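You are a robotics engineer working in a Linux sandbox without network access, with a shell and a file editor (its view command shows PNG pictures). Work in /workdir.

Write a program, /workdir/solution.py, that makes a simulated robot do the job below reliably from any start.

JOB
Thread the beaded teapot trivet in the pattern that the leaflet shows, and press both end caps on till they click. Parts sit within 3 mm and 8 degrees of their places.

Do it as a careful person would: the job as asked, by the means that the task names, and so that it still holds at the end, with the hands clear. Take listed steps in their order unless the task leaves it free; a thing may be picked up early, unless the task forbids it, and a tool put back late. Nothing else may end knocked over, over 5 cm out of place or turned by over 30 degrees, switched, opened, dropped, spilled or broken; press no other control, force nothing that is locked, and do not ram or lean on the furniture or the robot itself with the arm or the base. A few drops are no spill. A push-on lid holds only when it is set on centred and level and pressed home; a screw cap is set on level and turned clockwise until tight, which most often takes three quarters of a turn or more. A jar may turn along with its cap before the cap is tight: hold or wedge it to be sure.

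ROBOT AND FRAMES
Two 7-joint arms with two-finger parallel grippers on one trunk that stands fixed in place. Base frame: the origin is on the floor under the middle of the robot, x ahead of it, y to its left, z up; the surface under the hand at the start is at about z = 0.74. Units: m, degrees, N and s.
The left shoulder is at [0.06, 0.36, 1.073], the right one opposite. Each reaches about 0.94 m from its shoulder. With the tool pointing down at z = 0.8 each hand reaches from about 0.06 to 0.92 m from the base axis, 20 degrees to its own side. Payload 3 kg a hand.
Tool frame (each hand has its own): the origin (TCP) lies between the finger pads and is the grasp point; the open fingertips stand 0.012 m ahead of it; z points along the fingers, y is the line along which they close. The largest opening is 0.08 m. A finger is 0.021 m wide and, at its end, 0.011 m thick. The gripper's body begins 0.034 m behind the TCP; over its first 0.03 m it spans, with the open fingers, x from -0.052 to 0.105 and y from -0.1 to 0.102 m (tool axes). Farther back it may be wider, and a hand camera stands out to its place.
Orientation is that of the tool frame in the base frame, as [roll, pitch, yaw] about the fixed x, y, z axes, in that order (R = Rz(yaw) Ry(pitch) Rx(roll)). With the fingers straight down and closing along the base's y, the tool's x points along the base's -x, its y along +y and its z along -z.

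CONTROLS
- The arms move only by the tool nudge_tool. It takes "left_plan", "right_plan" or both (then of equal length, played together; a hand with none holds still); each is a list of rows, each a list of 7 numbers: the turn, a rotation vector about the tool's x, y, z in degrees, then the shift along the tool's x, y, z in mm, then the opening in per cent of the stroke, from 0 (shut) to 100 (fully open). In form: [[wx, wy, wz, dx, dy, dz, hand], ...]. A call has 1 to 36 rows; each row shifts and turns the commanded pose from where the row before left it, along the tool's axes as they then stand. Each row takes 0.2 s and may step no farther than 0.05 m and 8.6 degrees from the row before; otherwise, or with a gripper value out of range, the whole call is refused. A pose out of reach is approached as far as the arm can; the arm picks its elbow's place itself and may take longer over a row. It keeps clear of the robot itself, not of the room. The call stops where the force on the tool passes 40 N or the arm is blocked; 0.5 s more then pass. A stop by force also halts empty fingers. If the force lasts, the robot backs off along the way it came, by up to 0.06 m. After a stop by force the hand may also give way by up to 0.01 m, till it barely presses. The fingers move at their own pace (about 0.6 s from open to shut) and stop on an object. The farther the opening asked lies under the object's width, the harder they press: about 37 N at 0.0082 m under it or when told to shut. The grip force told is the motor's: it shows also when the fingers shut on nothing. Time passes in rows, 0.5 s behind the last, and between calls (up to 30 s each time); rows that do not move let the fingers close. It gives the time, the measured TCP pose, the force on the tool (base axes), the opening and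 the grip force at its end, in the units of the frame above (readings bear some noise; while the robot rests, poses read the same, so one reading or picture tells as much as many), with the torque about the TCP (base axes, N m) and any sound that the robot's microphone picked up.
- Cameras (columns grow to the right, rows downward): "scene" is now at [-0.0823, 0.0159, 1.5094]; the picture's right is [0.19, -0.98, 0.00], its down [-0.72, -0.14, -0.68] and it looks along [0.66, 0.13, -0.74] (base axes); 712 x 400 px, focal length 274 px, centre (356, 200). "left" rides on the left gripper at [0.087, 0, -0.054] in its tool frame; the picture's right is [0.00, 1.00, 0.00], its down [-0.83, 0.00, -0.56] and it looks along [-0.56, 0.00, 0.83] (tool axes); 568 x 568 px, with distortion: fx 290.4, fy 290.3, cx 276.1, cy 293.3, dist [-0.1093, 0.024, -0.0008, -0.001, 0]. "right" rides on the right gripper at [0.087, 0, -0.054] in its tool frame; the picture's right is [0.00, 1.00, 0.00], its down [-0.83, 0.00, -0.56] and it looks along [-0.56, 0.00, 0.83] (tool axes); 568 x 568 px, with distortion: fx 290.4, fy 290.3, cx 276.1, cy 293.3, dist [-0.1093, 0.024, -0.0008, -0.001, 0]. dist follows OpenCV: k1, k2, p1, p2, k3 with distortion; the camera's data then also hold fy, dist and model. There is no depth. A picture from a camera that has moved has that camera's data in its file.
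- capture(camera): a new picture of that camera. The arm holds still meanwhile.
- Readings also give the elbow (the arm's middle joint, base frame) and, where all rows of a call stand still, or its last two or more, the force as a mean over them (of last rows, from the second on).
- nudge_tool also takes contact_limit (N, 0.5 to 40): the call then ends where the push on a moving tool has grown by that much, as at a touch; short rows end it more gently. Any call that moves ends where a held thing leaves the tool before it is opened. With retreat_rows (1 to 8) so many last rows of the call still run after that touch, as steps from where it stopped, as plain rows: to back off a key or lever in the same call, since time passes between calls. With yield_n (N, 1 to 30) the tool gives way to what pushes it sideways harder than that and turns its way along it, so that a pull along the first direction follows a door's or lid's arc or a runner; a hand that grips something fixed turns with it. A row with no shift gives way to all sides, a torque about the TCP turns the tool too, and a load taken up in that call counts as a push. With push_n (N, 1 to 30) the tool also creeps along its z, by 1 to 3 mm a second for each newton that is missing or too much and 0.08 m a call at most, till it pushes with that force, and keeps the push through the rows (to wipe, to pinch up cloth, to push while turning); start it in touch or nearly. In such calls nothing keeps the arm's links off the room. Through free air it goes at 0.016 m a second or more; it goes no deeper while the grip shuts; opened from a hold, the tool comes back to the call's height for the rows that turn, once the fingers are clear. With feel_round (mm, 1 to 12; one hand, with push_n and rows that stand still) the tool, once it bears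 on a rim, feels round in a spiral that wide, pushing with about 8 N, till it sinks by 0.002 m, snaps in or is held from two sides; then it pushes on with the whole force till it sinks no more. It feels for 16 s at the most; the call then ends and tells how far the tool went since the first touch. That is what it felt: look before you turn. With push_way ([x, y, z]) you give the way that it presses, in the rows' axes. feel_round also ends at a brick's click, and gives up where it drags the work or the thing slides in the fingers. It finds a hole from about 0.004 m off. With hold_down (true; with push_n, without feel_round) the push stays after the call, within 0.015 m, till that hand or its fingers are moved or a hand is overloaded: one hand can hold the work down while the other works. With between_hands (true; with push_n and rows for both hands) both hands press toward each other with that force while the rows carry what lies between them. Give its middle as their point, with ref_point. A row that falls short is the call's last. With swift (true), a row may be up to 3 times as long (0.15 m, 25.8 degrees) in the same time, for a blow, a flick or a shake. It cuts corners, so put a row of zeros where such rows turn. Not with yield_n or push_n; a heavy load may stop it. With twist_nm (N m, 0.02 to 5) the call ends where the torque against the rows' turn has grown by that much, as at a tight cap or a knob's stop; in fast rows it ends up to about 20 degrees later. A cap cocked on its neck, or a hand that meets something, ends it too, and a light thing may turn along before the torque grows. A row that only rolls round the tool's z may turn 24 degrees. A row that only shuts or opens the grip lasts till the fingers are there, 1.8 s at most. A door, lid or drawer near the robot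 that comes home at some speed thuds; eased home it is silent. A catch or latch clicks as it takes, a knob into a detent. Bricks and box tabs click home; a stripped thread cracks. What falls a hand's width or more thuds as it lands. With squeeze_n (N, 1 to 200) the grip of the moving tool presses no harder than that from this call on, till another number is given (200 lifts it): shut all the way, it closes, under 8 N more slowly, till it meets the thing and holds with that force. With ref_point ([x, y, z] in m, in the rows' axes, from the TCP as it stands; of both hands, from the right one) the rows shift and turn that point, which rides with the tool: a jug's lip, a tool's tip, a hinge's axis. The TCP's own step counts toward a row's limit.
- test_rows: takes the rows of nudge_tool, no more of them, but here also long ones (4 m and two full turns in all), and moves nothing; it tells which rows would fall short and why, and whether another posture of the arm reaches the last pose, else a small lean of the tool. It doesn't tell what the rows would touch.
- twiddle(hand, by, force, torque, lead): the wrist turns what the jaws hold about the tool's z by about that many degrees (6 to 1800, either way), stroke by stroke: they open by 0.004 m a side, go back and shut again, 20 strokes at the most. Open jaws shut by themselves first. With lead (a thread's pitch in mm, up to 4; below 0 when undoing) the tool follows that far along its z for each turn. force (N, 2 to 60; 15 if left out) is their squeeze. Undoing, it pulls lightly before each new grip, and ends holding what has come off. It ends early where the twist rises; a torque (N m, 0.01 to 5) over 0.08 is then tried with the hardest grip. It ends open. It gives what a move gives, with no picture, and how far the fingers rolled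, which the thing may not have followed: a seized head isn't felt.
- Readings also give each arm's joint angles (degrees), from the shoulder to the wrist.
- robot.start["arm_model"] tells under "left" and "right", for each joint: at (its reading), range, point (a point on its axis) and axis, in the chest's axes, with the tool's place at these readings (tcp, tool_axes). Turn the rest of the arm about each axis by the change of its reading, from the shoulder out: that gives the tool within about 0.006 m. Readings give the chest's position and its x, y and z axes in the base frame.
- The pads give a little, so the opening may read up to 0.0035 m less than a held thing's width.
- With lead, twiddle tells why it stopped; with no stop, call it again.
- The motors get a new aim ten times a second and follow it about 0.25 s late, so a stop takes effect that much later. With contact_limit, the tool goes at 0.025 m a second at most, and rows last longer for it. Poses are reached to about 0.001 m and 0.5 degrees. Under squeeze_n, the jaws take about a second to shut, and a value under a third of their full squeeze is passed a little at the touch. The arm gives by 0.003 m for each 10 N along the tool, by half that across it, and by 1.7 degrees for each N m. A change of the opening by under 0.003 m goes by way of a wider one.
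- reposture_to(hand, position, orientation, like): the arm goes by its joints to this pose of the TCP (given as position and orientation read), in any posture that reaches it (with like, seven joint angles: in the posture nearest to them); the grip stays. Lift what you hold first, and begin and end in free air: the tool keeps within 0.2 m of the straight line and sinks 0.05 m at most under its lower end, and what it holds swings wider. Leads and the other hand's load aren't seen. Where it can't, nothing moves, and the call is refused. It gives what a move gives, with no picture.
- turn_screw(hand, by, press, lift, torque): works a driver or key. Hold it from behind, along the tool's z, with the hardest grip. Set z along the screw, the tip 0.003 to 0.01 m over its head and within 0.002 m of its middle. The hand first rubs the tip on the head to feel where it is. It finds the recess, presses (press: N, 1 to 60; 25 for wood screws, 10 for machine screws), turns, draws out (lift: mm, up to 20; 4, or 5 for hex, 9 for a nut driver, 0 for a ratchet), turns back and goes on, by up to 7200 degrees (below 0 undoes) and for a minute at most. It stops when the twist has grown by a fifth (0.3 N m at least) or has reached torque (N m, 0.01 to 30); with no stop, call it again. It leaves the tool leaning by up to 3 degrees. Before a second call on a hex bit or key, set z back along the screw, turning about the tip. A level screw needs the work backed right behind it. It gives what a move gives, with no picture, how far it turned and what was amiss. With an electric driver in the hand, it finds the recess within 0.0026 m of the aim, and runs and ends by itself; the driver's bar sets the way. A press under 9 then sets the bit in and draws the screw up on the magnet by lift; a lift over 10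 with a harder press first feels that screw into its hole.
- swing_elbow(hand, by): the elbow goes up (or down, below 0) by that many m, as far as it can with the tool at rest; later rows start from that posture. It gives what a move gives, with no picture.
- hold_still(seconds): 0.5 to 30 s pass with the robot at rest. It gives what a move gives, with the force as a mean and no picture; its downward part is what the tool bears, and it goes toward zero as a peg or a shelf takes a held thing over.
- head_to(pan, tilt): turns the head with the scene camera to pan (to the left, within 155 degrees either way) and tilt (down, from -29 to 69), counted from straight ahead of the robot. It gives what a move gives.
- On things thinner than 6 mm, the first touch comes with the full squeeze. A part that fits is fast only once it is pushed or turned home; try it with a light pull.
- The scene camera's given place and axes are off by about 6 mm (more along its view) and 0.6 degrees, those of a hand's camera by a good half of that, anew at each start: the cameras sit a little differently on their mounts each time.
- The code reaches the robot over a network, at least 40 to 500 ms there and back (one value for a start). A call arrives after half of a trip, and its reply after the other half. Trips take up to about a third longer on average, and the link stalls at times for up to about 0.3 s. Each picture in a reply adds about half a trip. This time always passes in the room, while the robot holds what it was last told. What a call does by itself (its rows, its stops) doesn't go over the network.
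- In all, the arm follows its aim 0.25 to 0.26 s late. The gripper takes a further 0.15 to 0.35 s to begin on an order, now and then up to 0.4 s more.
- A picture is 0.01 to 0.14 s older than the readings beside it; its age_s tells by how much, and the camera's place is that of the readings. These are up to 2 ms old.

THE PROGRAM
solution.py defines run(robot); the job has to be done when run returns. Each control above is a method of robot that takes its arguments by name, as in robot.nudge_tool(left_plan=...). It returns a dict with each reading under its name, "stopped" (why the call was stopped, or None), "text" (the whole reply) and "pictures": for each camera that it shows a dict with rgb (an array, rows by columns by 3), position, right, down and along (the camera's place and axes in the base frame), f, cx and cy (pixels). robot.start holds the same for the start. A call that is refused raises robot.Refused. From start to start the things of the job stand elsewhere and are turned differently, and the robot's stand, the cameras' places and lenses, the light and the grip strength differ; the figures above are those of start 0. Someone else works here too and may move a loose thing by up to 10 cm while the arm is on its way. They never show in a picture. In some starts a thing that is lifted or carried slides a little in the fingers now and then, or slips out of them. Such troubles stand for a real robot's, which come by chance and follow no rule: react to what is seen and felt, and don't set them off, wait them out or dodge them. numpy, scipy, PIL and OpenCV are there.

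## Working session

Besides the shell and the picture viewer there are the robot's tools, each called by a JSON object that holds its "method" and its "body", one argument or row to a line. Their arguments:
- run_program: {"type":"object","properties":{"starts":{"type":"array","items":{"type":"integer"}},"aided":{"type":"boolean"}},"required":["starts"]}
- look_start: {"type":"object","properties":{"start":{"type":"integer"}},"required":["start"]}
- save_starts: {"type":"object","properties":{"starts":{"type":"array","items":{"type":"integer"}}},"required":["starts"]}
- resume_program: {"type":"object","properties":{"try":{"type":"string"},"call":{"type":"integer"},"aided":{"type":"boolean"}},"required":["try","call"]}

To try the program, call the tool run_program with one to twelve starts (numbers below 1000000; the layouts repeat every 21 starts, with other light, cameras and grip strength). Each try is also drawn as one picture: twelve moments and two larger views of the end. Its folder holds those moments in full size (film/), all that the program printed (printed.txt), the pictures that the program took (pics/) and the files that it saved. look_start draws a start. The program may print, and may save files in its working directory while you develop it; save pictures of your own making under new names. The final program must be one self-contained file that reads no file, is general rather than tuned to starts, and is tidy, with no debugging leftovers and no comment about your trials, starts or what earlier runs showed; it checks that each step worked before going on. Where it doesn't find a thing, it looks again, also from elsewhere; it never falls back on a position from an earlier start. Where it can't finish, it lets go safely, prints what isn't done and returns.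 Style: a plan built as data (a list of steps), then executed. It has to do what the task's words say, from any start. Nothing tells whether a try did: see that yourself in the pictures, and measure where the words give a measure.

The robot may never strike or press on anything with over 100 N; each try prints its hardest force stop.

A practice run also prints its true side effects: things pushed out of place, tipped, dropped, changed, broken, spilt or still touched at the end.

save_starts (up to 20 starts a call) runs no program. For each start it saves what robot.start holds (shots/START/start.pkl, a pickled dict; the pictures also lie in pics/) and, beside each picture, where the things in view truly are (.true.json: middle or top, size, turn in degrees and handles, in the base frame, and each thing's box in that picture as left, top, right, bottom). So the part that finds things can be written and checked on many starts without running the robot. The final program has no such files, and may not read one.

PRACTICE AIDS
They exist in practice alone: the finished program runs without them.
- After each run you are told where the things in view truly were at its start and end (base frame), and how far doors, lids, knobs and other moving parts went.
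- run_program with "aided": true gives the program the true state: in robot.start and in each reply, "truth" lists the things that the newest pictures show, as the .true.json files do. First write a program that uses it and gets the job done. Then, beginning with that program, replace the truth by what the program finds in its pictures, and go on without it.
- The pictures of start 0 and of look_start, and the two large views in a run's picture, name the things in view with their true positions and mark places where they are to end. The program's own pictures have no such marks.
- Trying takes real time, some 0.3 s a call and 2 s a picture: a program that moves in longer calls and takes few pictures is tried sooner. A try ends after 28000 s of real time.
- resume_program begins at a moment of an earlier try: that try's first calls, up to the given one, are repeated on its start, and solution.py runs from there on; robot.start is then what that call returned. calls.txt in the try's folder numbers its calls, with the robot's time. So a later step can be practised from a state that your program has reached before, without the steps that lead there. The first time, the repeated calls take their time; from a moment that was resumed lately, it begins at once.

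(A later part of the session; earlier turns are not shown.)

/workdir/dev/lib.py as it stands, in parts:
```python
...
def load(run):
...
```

```bash
cd /workdir && cat > /tmp/seq2.py <<'E'
import sys,glob,os,json,numpy as np
for run in sorted(glob.glob('runs/042_start*')):
    calls=[l.split() for l in open(run+'/calls.txt')]
    caps=[(int(c[0]),float(c[1])) for c in calls if c[3]=='capture']
    fs=sorted(glob.glob(run+'/pics/*.json'),key=lambda f:int(os.path.basename(f).split('_')[0]))[3:]
    out=[];prev=0
    for i,(f,(n,t)) in enumerate(zip(fs,caps)):
        j=json.load(open(f)); p=j['position']; a=j['along']
        d=n-prev; prev=n
        if i<15: continue
        if p[2]>0.945 and abs(a[0])<0.1 and abs(a[2]+0.83)<0.03: c='H'
        elif p[2]>0.97 and abs(a[0]-0.47)<0.06 and abs(abs(a[1])-0.32)<0.06: c='C'
        elif p[2]>0.97: c='W'
        elif a[2]>-0.78 and d<=7: c='i'
        else: c='p'
        out.append(f'{i}{c}{d}')
    print(run,' '.join(out).replace('C6 ','C6 | ').replace('C7 ','C7 | ').replace('C8 ','C8 | '));print()
E
python3 /tmp/seq2.py
```

```text
runs/042_start120 15p5 16p9 17i6 18p9 19p5 20H5 21C6 | 22p3 23H5 24C6 | 25p3 26H5 27C8 | 28p3 29H5 30C6 | 31p3 32H5 33C6 | 34p3 35H5 36C7 | 37p3 38H5 39C6 | 40p3 41H5 42C7 | 43p4 44p9 45p5 46H5 47H2 48C6 | 49p3 50H5 51C6 | 52p3 53H5 54C6 | 55p3 56H5 57C7 | 58p3 59H5 60C6 | 61p3 62H5 63C6 | 64p3 65H5 66C6 | 67p3 68H5 69C6 | 70p3 71H5 72C8 | 73p3 74H5 75H2 76C6 | 77p3 78p4 79i6 80i4 81p4 82H5 83C6 | 84H2 85C6 | 86p3 87i4 88i4 89i7 90p6 91H5 92C7 | 93H3 94C6

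runs/042_start121 15p3 16i6 17i5 18p7 19p9 20p4 21p9 22p4 23i5 24i6 25i5 26p4 27H5 28C6 | 29p3 30H5 31C6 | 32p3 33H5 34C7 | 35p4 36H5 37C6 | 38p3 39H5 40C7 | 41p3 42H5 43C6 | 44p4 45H5 46C6 | 47p3 48H5 49C6 | 50p3 51H5 52H2 53C6 | 54p3 55H5 56C7 | 57p3 58i4 59i4 60i4 61p4 62H5 63C6 | 64p3 65p9 66p8 67H5 68C6 | 69p4 70p9 71i4 72i4 73i5 74p9 75p4 76p9 77i4 78p5 79p4 80p5 81p4 82i5 83p4 84p9 85i4 86i4 87i4 88i5 89p9 90i6 91i5 92i4 93p4 94p9 95p4 96H5 97C7 | 98p3 99H5 100C6 | 101p3 102H5 103C6 | 104p3 105H6 106C7 | 107p3 108p9 109i5 110i4 111p4 112H5 113C6 | 114p4 115H5 116H2 117C6 | 118p3 119i4 120i4 121i5 122p5 123H5 124C6 | 125H2 126C6 | 127p4 128i5 129i5 130p5 131p4 132H5 133C6 | 134H2 135C6

runs/042_start122 15p5 16i7 17i4 18p6 19p5 20p9 21p7 22p9 23i6 24p9 25i5 26p4 27i6 28i4 29i4 30p9 31p5 32p9 33p5 34p7 35i4 36i5 37p4 38H5 39C6 | 40p3 41H5 42C6 | 43p3 44H5 45C6 | 46p3 47H5 48C6 | 49p3 50H5 51C7 | 52p3 53H5 54C7 | 55p3 56H5 57C6 | 58p3 59H5 60C6 | 61p3 62H5 63H2 64C6 | 65p4 66p9 67p5 68H5 69C7 | 70p3 71H5 72C7 | 73p5 74p9 75p7 76H5 77C7 | 78p4 79p9 80p5 81H5 82C6 | 83p3 84H5 85C7 | 86p3 87H5 88C7 | 89p4 90p9 91p6 92H5 93C6 | 94p5 95p9 96p5 97H5 98C7 | 99p3 100H5 101H3 102C6 | 103p3 104p4 105i4 106i5 107p4 108H5 109C6 | 110H2 111C6 | 112p3 113i4 114i4 115i6 116p4 117H5 118C6 | 119H2 120C6

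runs/042_start123 15p3 16i6 17i4 18p6 19p9 20i5 21i5 22i5 23p4 24p9 25p5 26H6 27C6 | 28p3 29H5 30C6 | 31p3 32H6 33C6 | 34p3 35H5 36C7 | 37p3 38H5 39C6 | 40p3 41H5 42C6 | 43p3 44H5 45C6 | 46p3 47H5 48C7 | 49p3 50H5 51H2 52C7 | 53p3 54H5 55C6 | 56p3 57H5 58C6 | 59p3 60H5 61C6 | 62p3 63H5 64C6 | 65p3 66H5 67C6 | 68p3 69H5 70C7 | 71p3 72H5 73C6 | 74p3 75H5 76C6 | 77p3 78H5 79H3 80C6 | 81p3 82i4 83i4 84i5 85p4 86H5 87C6 | 88H2 89C6 | 90p3 91i6 92i6 93i6 94p5 95H5 96C7 | 97H2 98C7

runs/042_start124 15p4 16p9 17i6 18p9 19i4 20p9 21i6 22p9 23p4 24i5 25i4 26i5 27i6 28p9 29p4 30p9 31p4 32H5 33C6 | 34p3 35H5 36C7 | 37p3 38H5 39C6 | 40p4 41H5 42C6 | 43p3 44H5 45C6 | 46p3 47H5 48C7 | 49p5 50H5 51C7 | 52p3 53H5 54C6 | 55p3 56H5 57H2 58C6 | 59p3 60H5 61C6 | 62p3 63H5 64C7 | 65p3 66H5 67C6 | 68p4 69H5 70C6 | 71p3 72H5 73C6 | 74p3 75H5 76C7 | 77p3 78H6 79C6 | 80p5 81H6 82C7 | 83p5 84H5 85H3 86C6 | 87p3 88p6 89i4 90p4 91p4 92H5 93C7 | 94H2 95C6 | 96p3 97i4 98i4 99p4 100p4 101H5 102C7 | 103H2 104C6

runs/042_start125 15p4 16p9 17p4 18i6 19i5 20i4 21p6 22i6 23i5 24i5 25p9 26i6 27p9 28i5 29p6 30i7 31p9 32p5 33p9 34p7 35p9 36p4 37H5 38C6 | 39p3 40H5 41C6 | 42p3 43H5 44C6 | 45p3 46H5 47C7 | 48p3 49H5 50C6 | 51p3 52H6 53C6 | 54p3 55H5 56C6 | 57p3 58H5 59C6 | 60p3 61H5 62H2 63C6 | 64p3 65H5 66C6 | 67p3 68H5 69C6 | 70p3 71H5 72C6 | 73p3 74H5 75C6 | 76p3 77H5 78C6 | 79p3 80H5 81C6 | 82p4 83p9 84p5 85H5 86C6 | 87p4 88p9 89p5 90H5 91C6 | 92p3 93H5 94H2 95C6 | 96p3 97p4 98i4 99i5 100p4 101H5 102C7 | 103H2 104C6 | 105p4 106i5 107i5 108p4 109p4 110p9 111p5 112i5 113i5 114i5 115p5 116H5 117C7 | 118H2 119C6

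runs/042_start126 15i3 16p9 17i5 18p9 19p6 20i4 21p9 22p4 23H5 24C6 | 25p3 26H5 27C7 | 28p3 29H5 30C6 | 31p3 32H5 33C6 | 34p3 35H5 36C6 | 37p3 38H6 39C6 | 40p3 41H5 42C6 | 43p3 44H5 45C6 | 46p3 47H5 48H2 49C6 | 50p3 51H5 52C7 | 53p3 54H5 55C6 | 56p3 57H5 58C7 | 59p3 60H5 61C6 | 62p3 63H5 64C7 | 65p3 66H5 67C6 | 68p3 69p8 70i4 71i5 72p5 73i4 74i4 75i5 76p4 77p9 78i4 79i4 80i5 81p6 82p9 83p4 84H5 85C6 | 86p4 87p9 88p5 89H5 90C6 | 91p3 92H5 93H2 94C6 | 95p3 96i4 97i4 98i5 99p4 100H5 101C6 | 102H2 103C6 | 104p4 105i4 106i4 107i5 108p4 109p9 110p5 111i6 112i6 113i6 114p5 115H5 116C6 | 117H2 118C6

runs/042_start127 15i3 16p9 17p5 18p9 19p4 20p9 21i6 22i4 23p4 24i5 25i6 26p9 27i6 28p9 29i6 30i5 31p7 32W10 33p4 34H5 35C6 | 36p3 37H5 38C6 | 39p3 40H5 41C6 | 42p3 43H5 44C7 | 45p3 46H5 47C7 | 48p3 49H5 50C7 | 51p3 52H5 53C6 | 54p3 55H5 56C6 | 57p3 58H5 59H3 60C6 | 61p3 62H5 63C7 | 64p3 65H5 66C6 | 67p3 68H5 69C6 | 70p3 71H5 72C8 | 73p4 74p9 75p5 76H5 77C7 | 78p3 79H5 80C7 | 81p3 82H5 83C6 | 84p4 85p9 86p5 87H5 88C6 | 89p3 90H5 91H2 92C6 | 93p3 94i5 95i4 96p4 97p4 98H5 99C6 | 100H2 101C6 | 102p3 103i5 104i5 105i5 106p5 107H5 108C7 | 109H2 110C6

runs/042_start128 15p3 16p9 17i5 18p9 19p6 20p9 21p7 22p7 23i6 24i5 25p4 26H5 27C6 | 28p3 29H5 30C6 | 31p3 32H5 33C6 | 34p4 35H5 36C7 | 37p3 38H5 39C6 | 40p3 41H5 42C7 | 43p3 44H5 45C6 | 46p3 47H5 48C6 | 49p3 50H5 51H3 52C6 | 53p3 54H5 55C7 | 56p3 57H5 58C8 | 59p4 60p9 61p6 62H5 63C7 | 64p4 65p9 66p5 67H5 68C6 | 69p3 70p9 71i4 72i5 73p5 74H5 75C6 | 76p3 77H6 78C6 | 79p3 80H5 81C6 | 82p4 83p9 84p5 85H5 86C8 | 87p3 88H5 89p6 90p4 91H5 92H3 93C6 | 94p3 95p4 96i4 97i5 98p4 99H5 100C8 | 101H2 102C6 | 103p4 104i4 105i5 106p4 107p4 108p9 109p5 110i5 111i5 112p6 113p5 114H5 115C7 | 116H2 117C6

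runs/042_start129 15i5 16p9 17p5 18p9 19p4 20p9 21p4 22p6 23p12 24i4 25i5 26p6 27p5 28p9 29p4 30p9 31i4 32p5 33p4 34H5 35C7 | 36p3 37H5 38C6 | 39p4 40H5 41C6 | 42p3 43p9 44i4 45i4 46p4 47H5 48C6 | 49p3 50H5 51C6 | 52p3 53H5 54C7 | 55p4 56H5 57C6 | 58p3 59H5 60C6 | 61p4 62H5 63H2 64C6 | 65p3 66H5 67C7 | 68p5 69H5 70C7 | 71p3 72p8 73i4 74p5 75p4 76i4 77i4 78i5 79p5 80p9 81i5 82i4 83i5 84i7 85p9 86i5 87i4 88i5 89i6 90p9 91i5 92i4 93i5 94p5 95H5 96C6 | 97p3 98p9 99i5 100p4 101i6 102p9 103p4 104H5 105C6 | 106p3 107H5 108C6 | 109p4 110H5 111C6 | 112p6 113H5 114C6 | 115i6 116p9 117p4 118H5 119C7 | 120p4 121H5 122H2 123C6 | 124p3 125p5 126i5 127i7 128p4 129H5 130C7 | 131H2 132C6 | 133p3 134p6 135i4 136i5 137p5 138H6 139C6 | 140H3 141C6
```

```bash
cd /workdir && cat > /tmp/sheet.py <<'E'
import sys,glob,cv2,numpy as np,os
out=sys.argv[1]; ims=[]
for spec in sys.argv[2:]:
    s,a,b=spec.split(':')
    fs=sorted(glob.glob(f'/workdir/runs/042_start{s}/pics/*.png'),key=lambda f:(int(os.path.basename(f).split('_')[0]),f))[3:]
    for i in range(int(a),int(b)+1):
        im=cv2.imread(fs[i])[::-1,::-1][40:500,54:514]
        im=cv2.resize(im,(300,300),interpolation=cv2.INTER_AREA)
        cv2.putText(im,f'{s}/{i}',(3,16),0,0.6,(0,255,255),2); ims.append(im)
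cols=6
while len(ims)%cols: ims.append(np.zeros_like(ims[0]))
cv2.imwrite(out,np.vstack([np.hstack(ims[i:i+cols]) for i in range(0,len(ims),cols)]))
E
python3 /tmp/sheet.py /tmp/s1.png 121:64:96
python3 /tmp/sheet.py /tmp/s2.png 129:71:103
python3 /tmp/sheet.py /tmp/s3.png 126:68:84 128:69:74 128:87:93 129:42:47
```

```text
(no output)
```

View /tmp/s1.png

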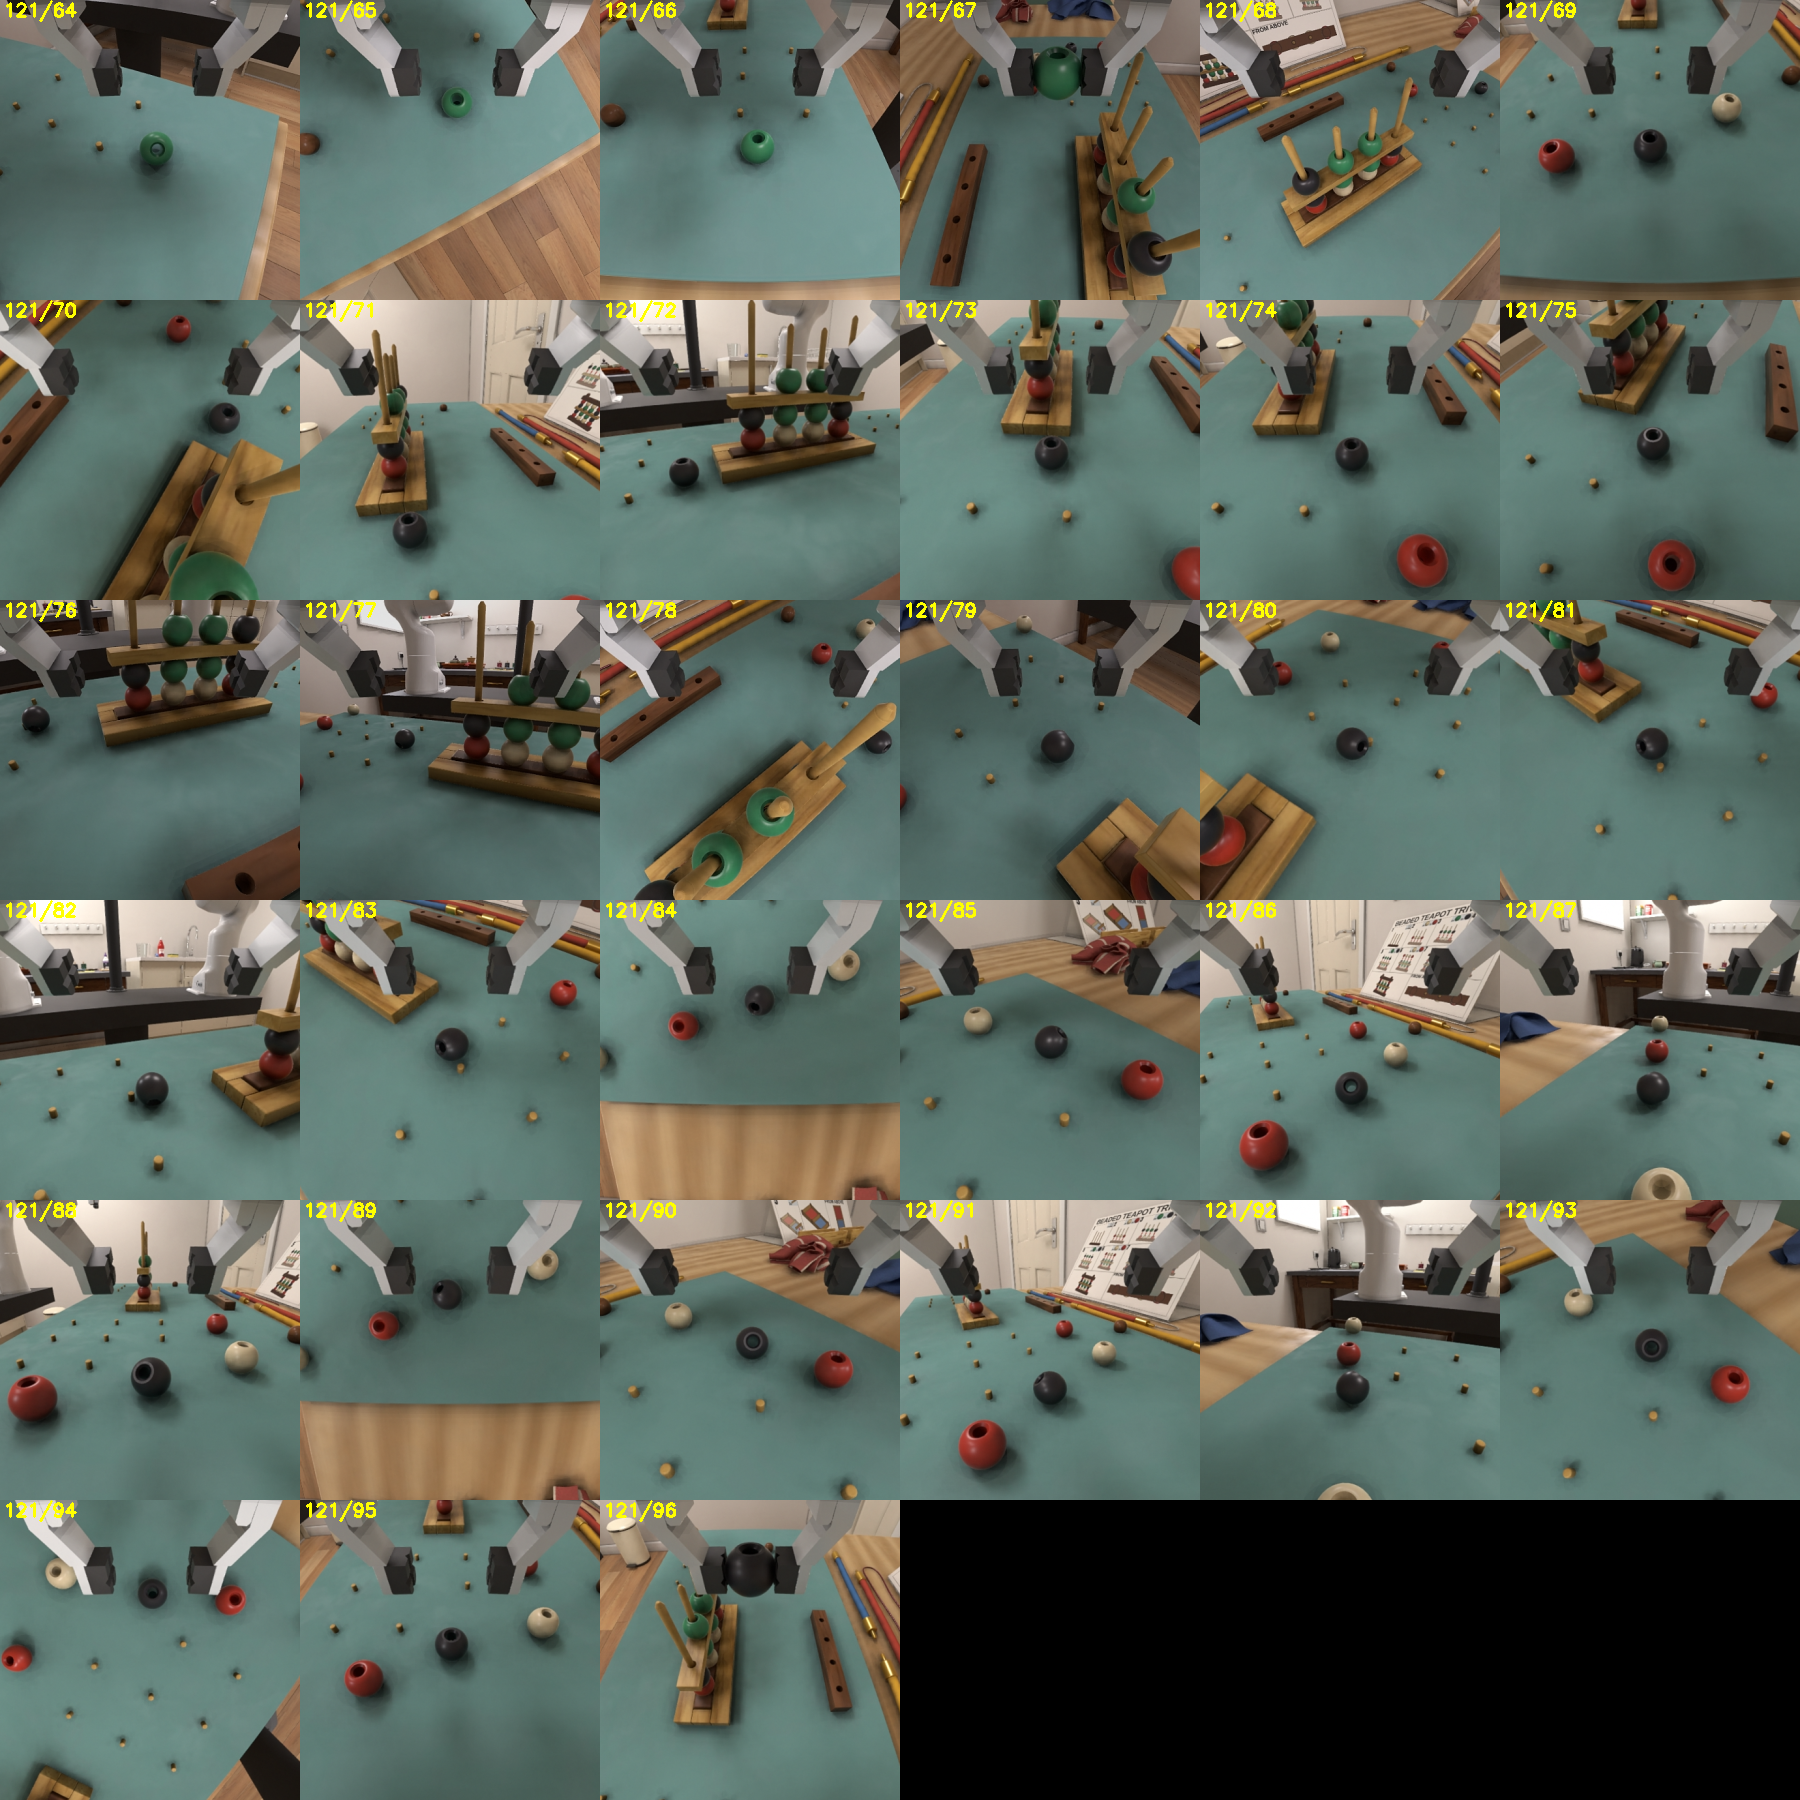

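View /tmp/s2.png

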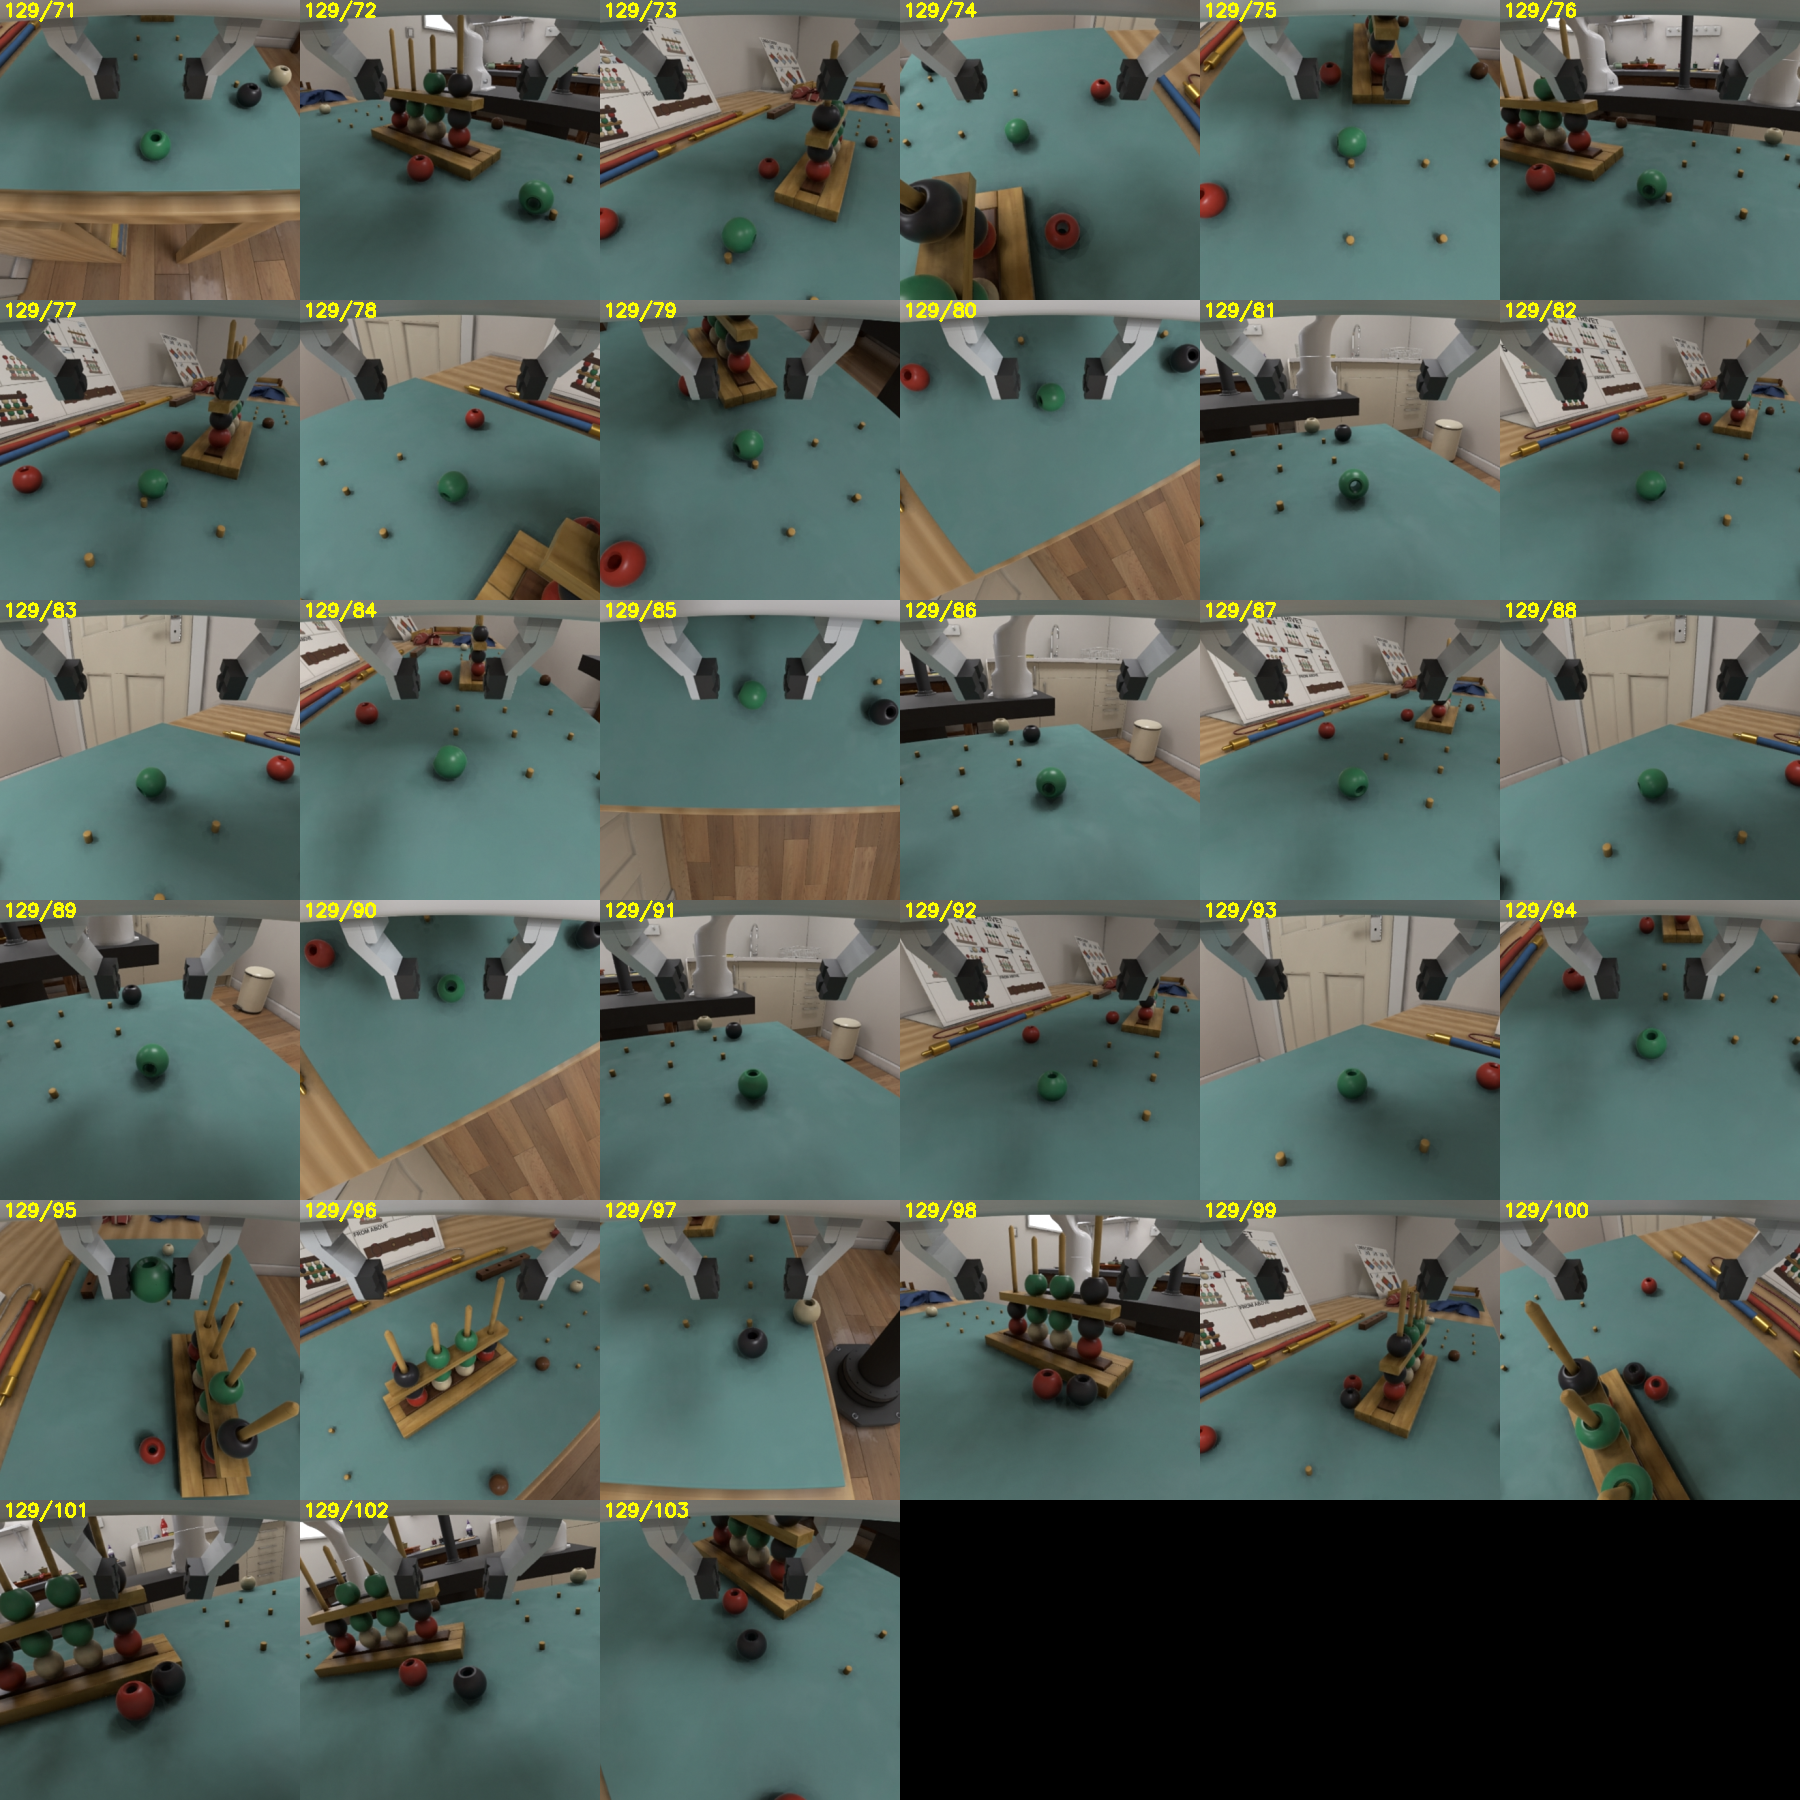

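View /tmp/s3.png

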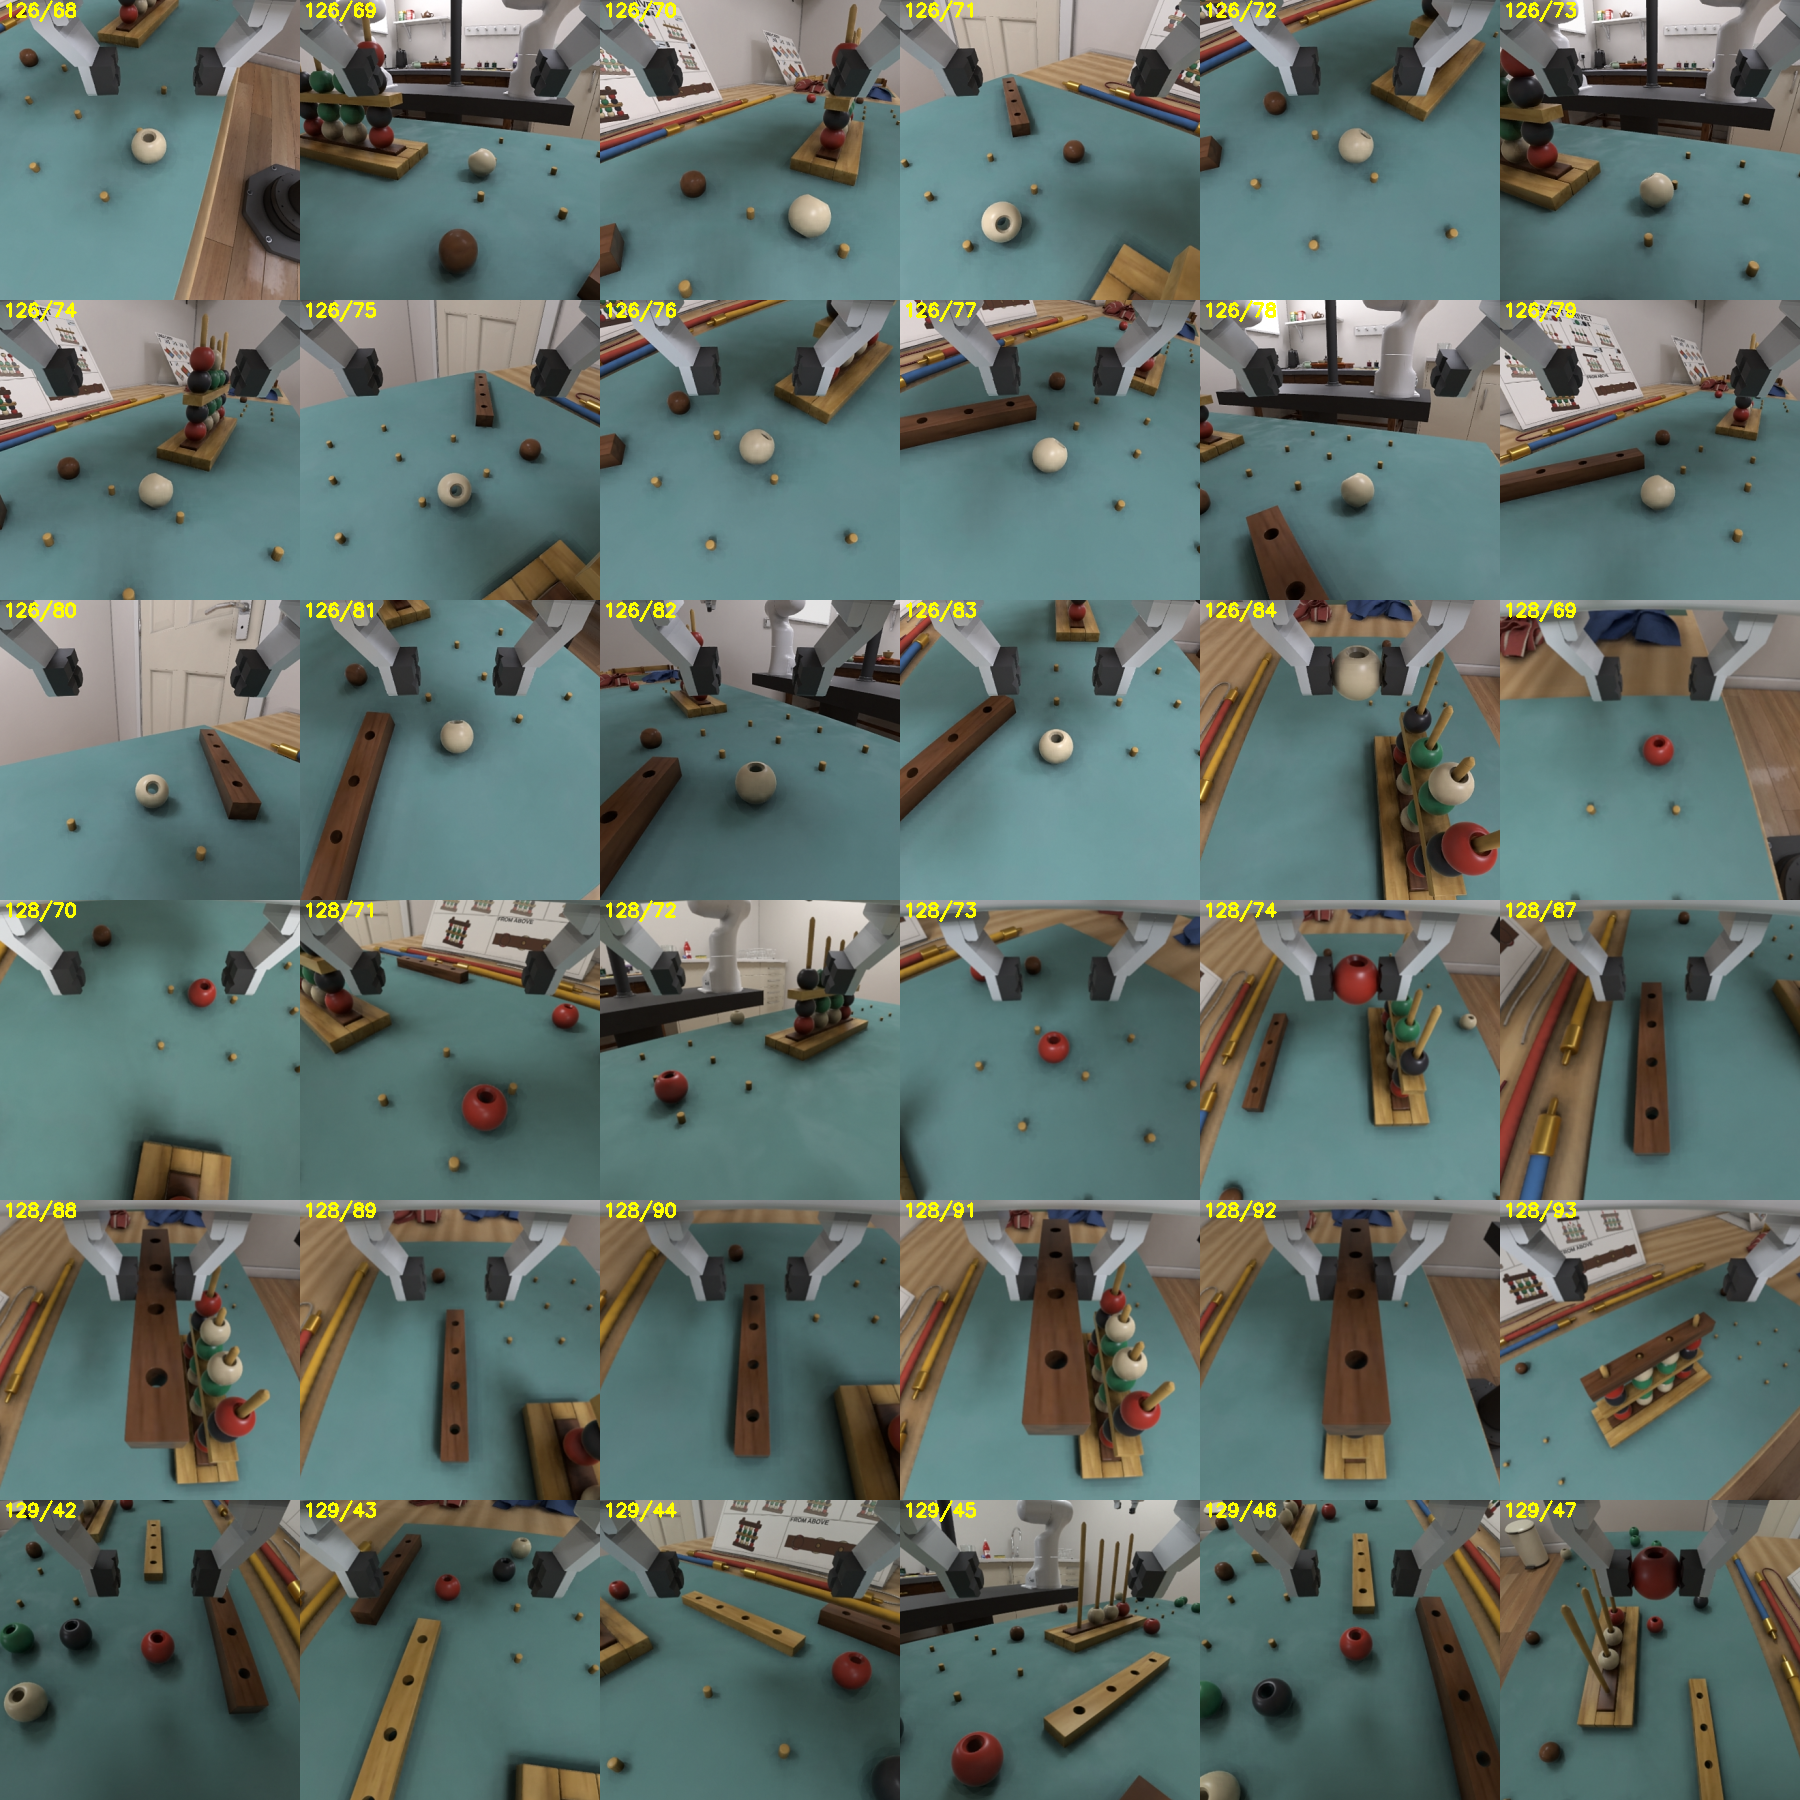

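```bash
cd /workdir && python3 /tmp/sheet.py /tmp/s1.png 122:15:38 123:15:26
python3 /tmp/sheet.py /tmp/s2.png 124:15:32 127:15:34
python3 /tmp/sheet.py /tmp/s3.png 125:15:37 120:15:20 126:15:21
```

```text
(no output)
```

View /tmp/s1.png

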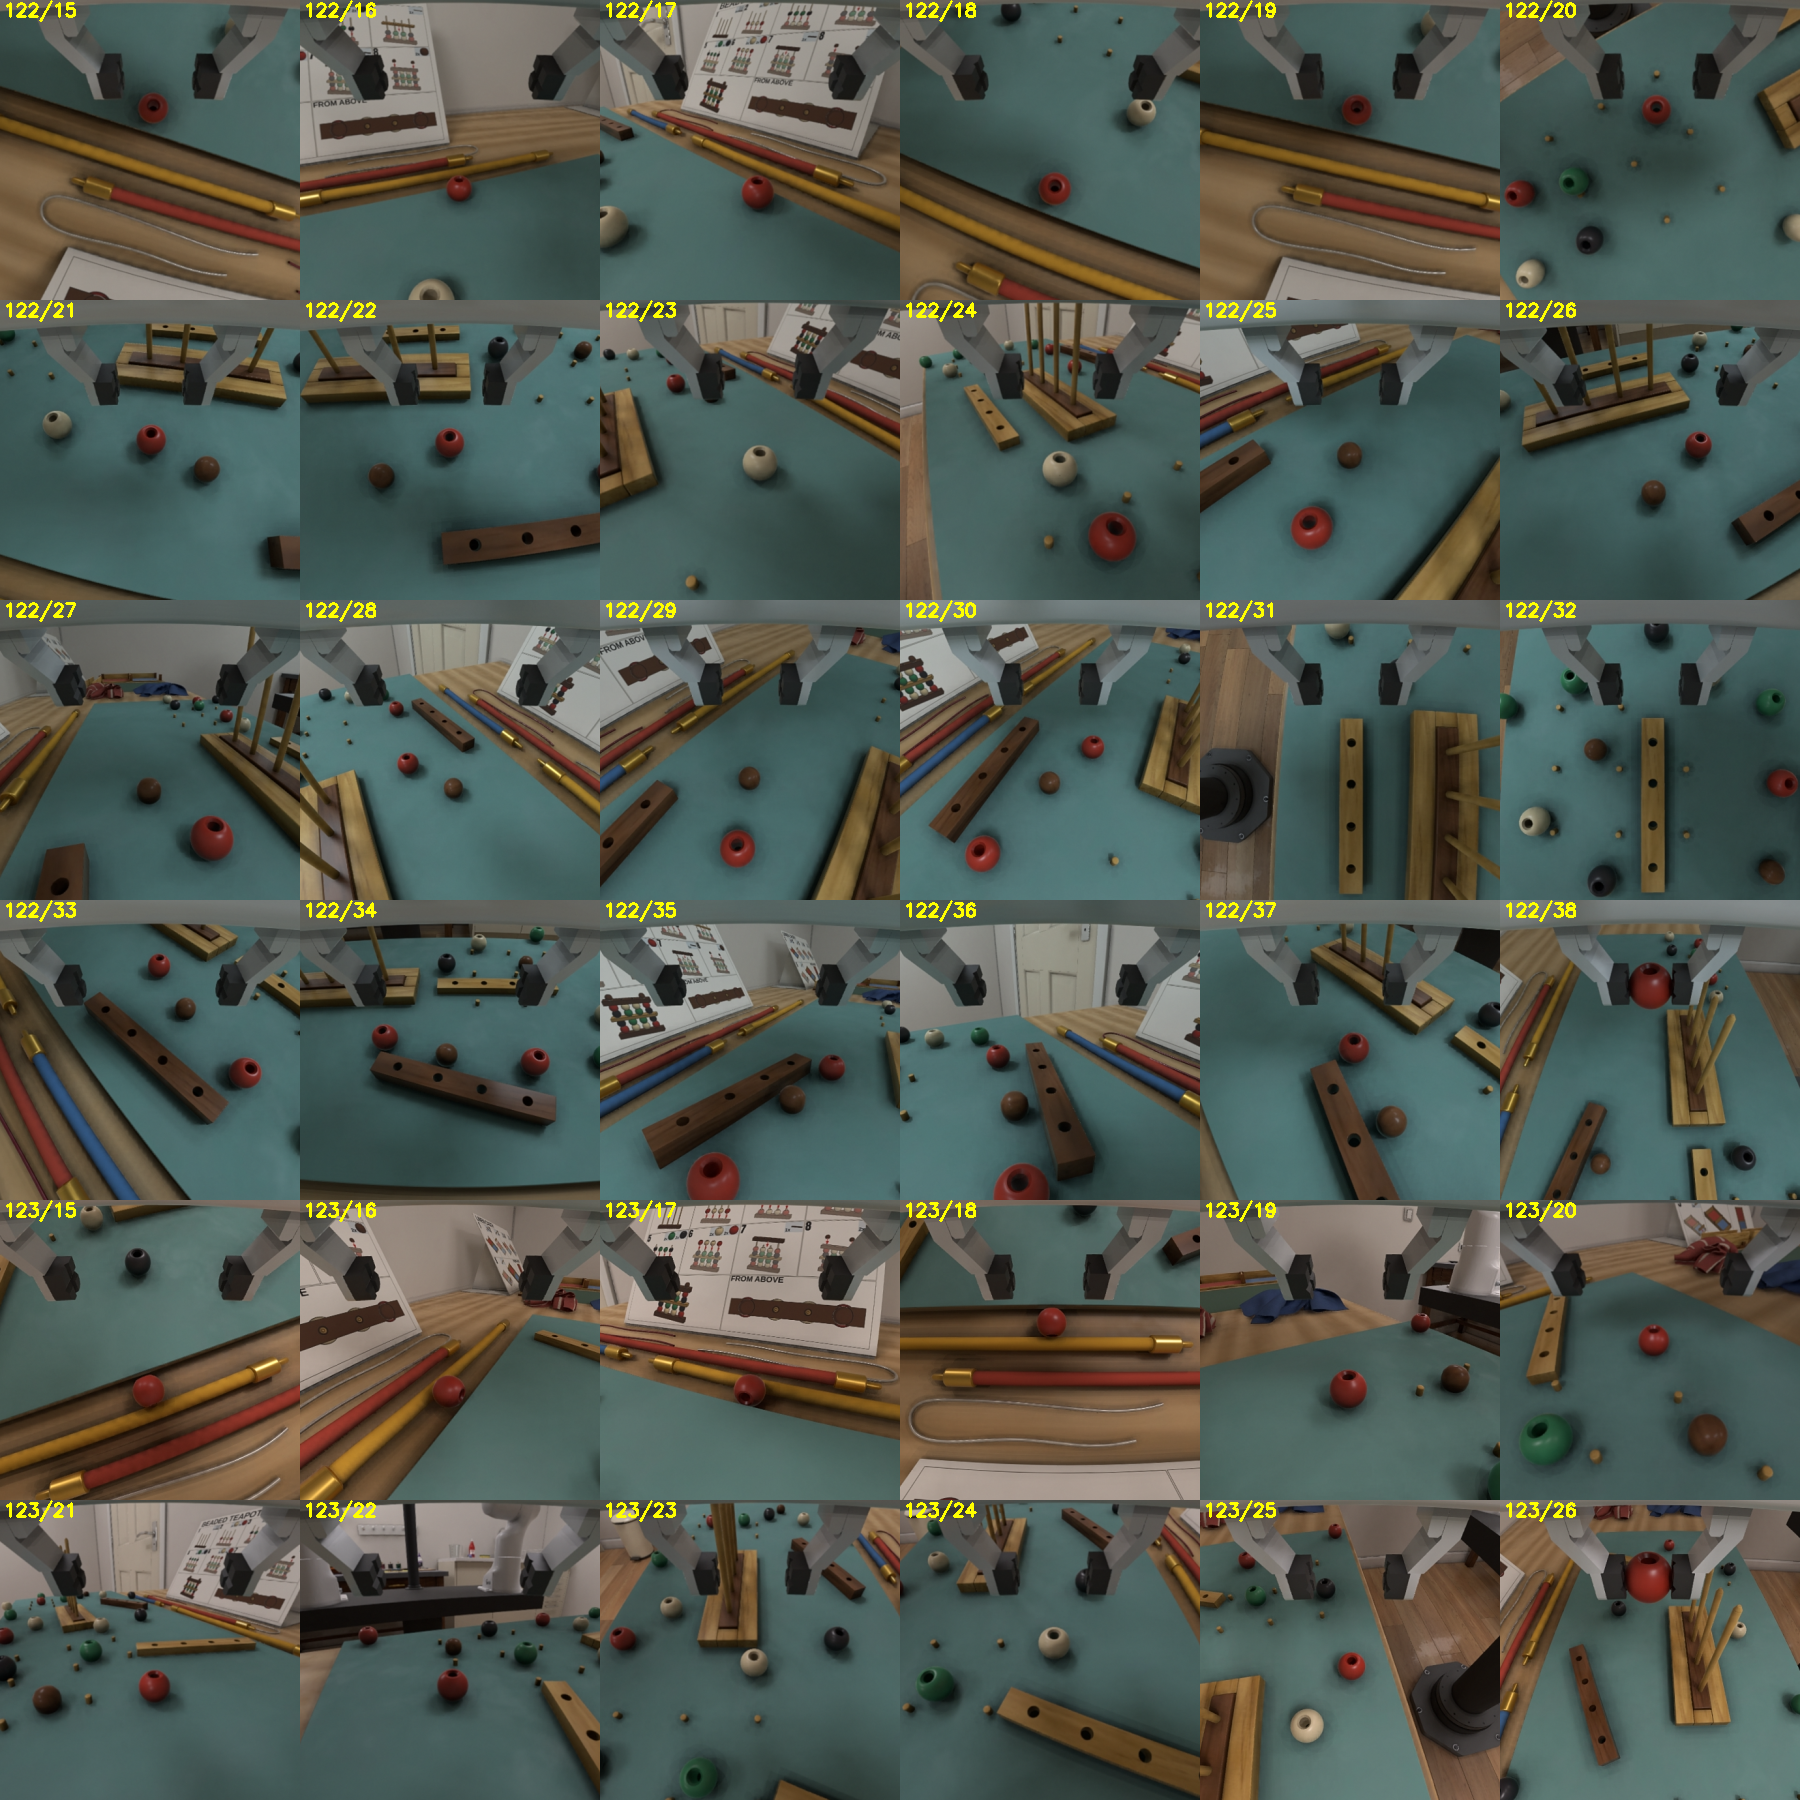

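View /tmp/s2.png

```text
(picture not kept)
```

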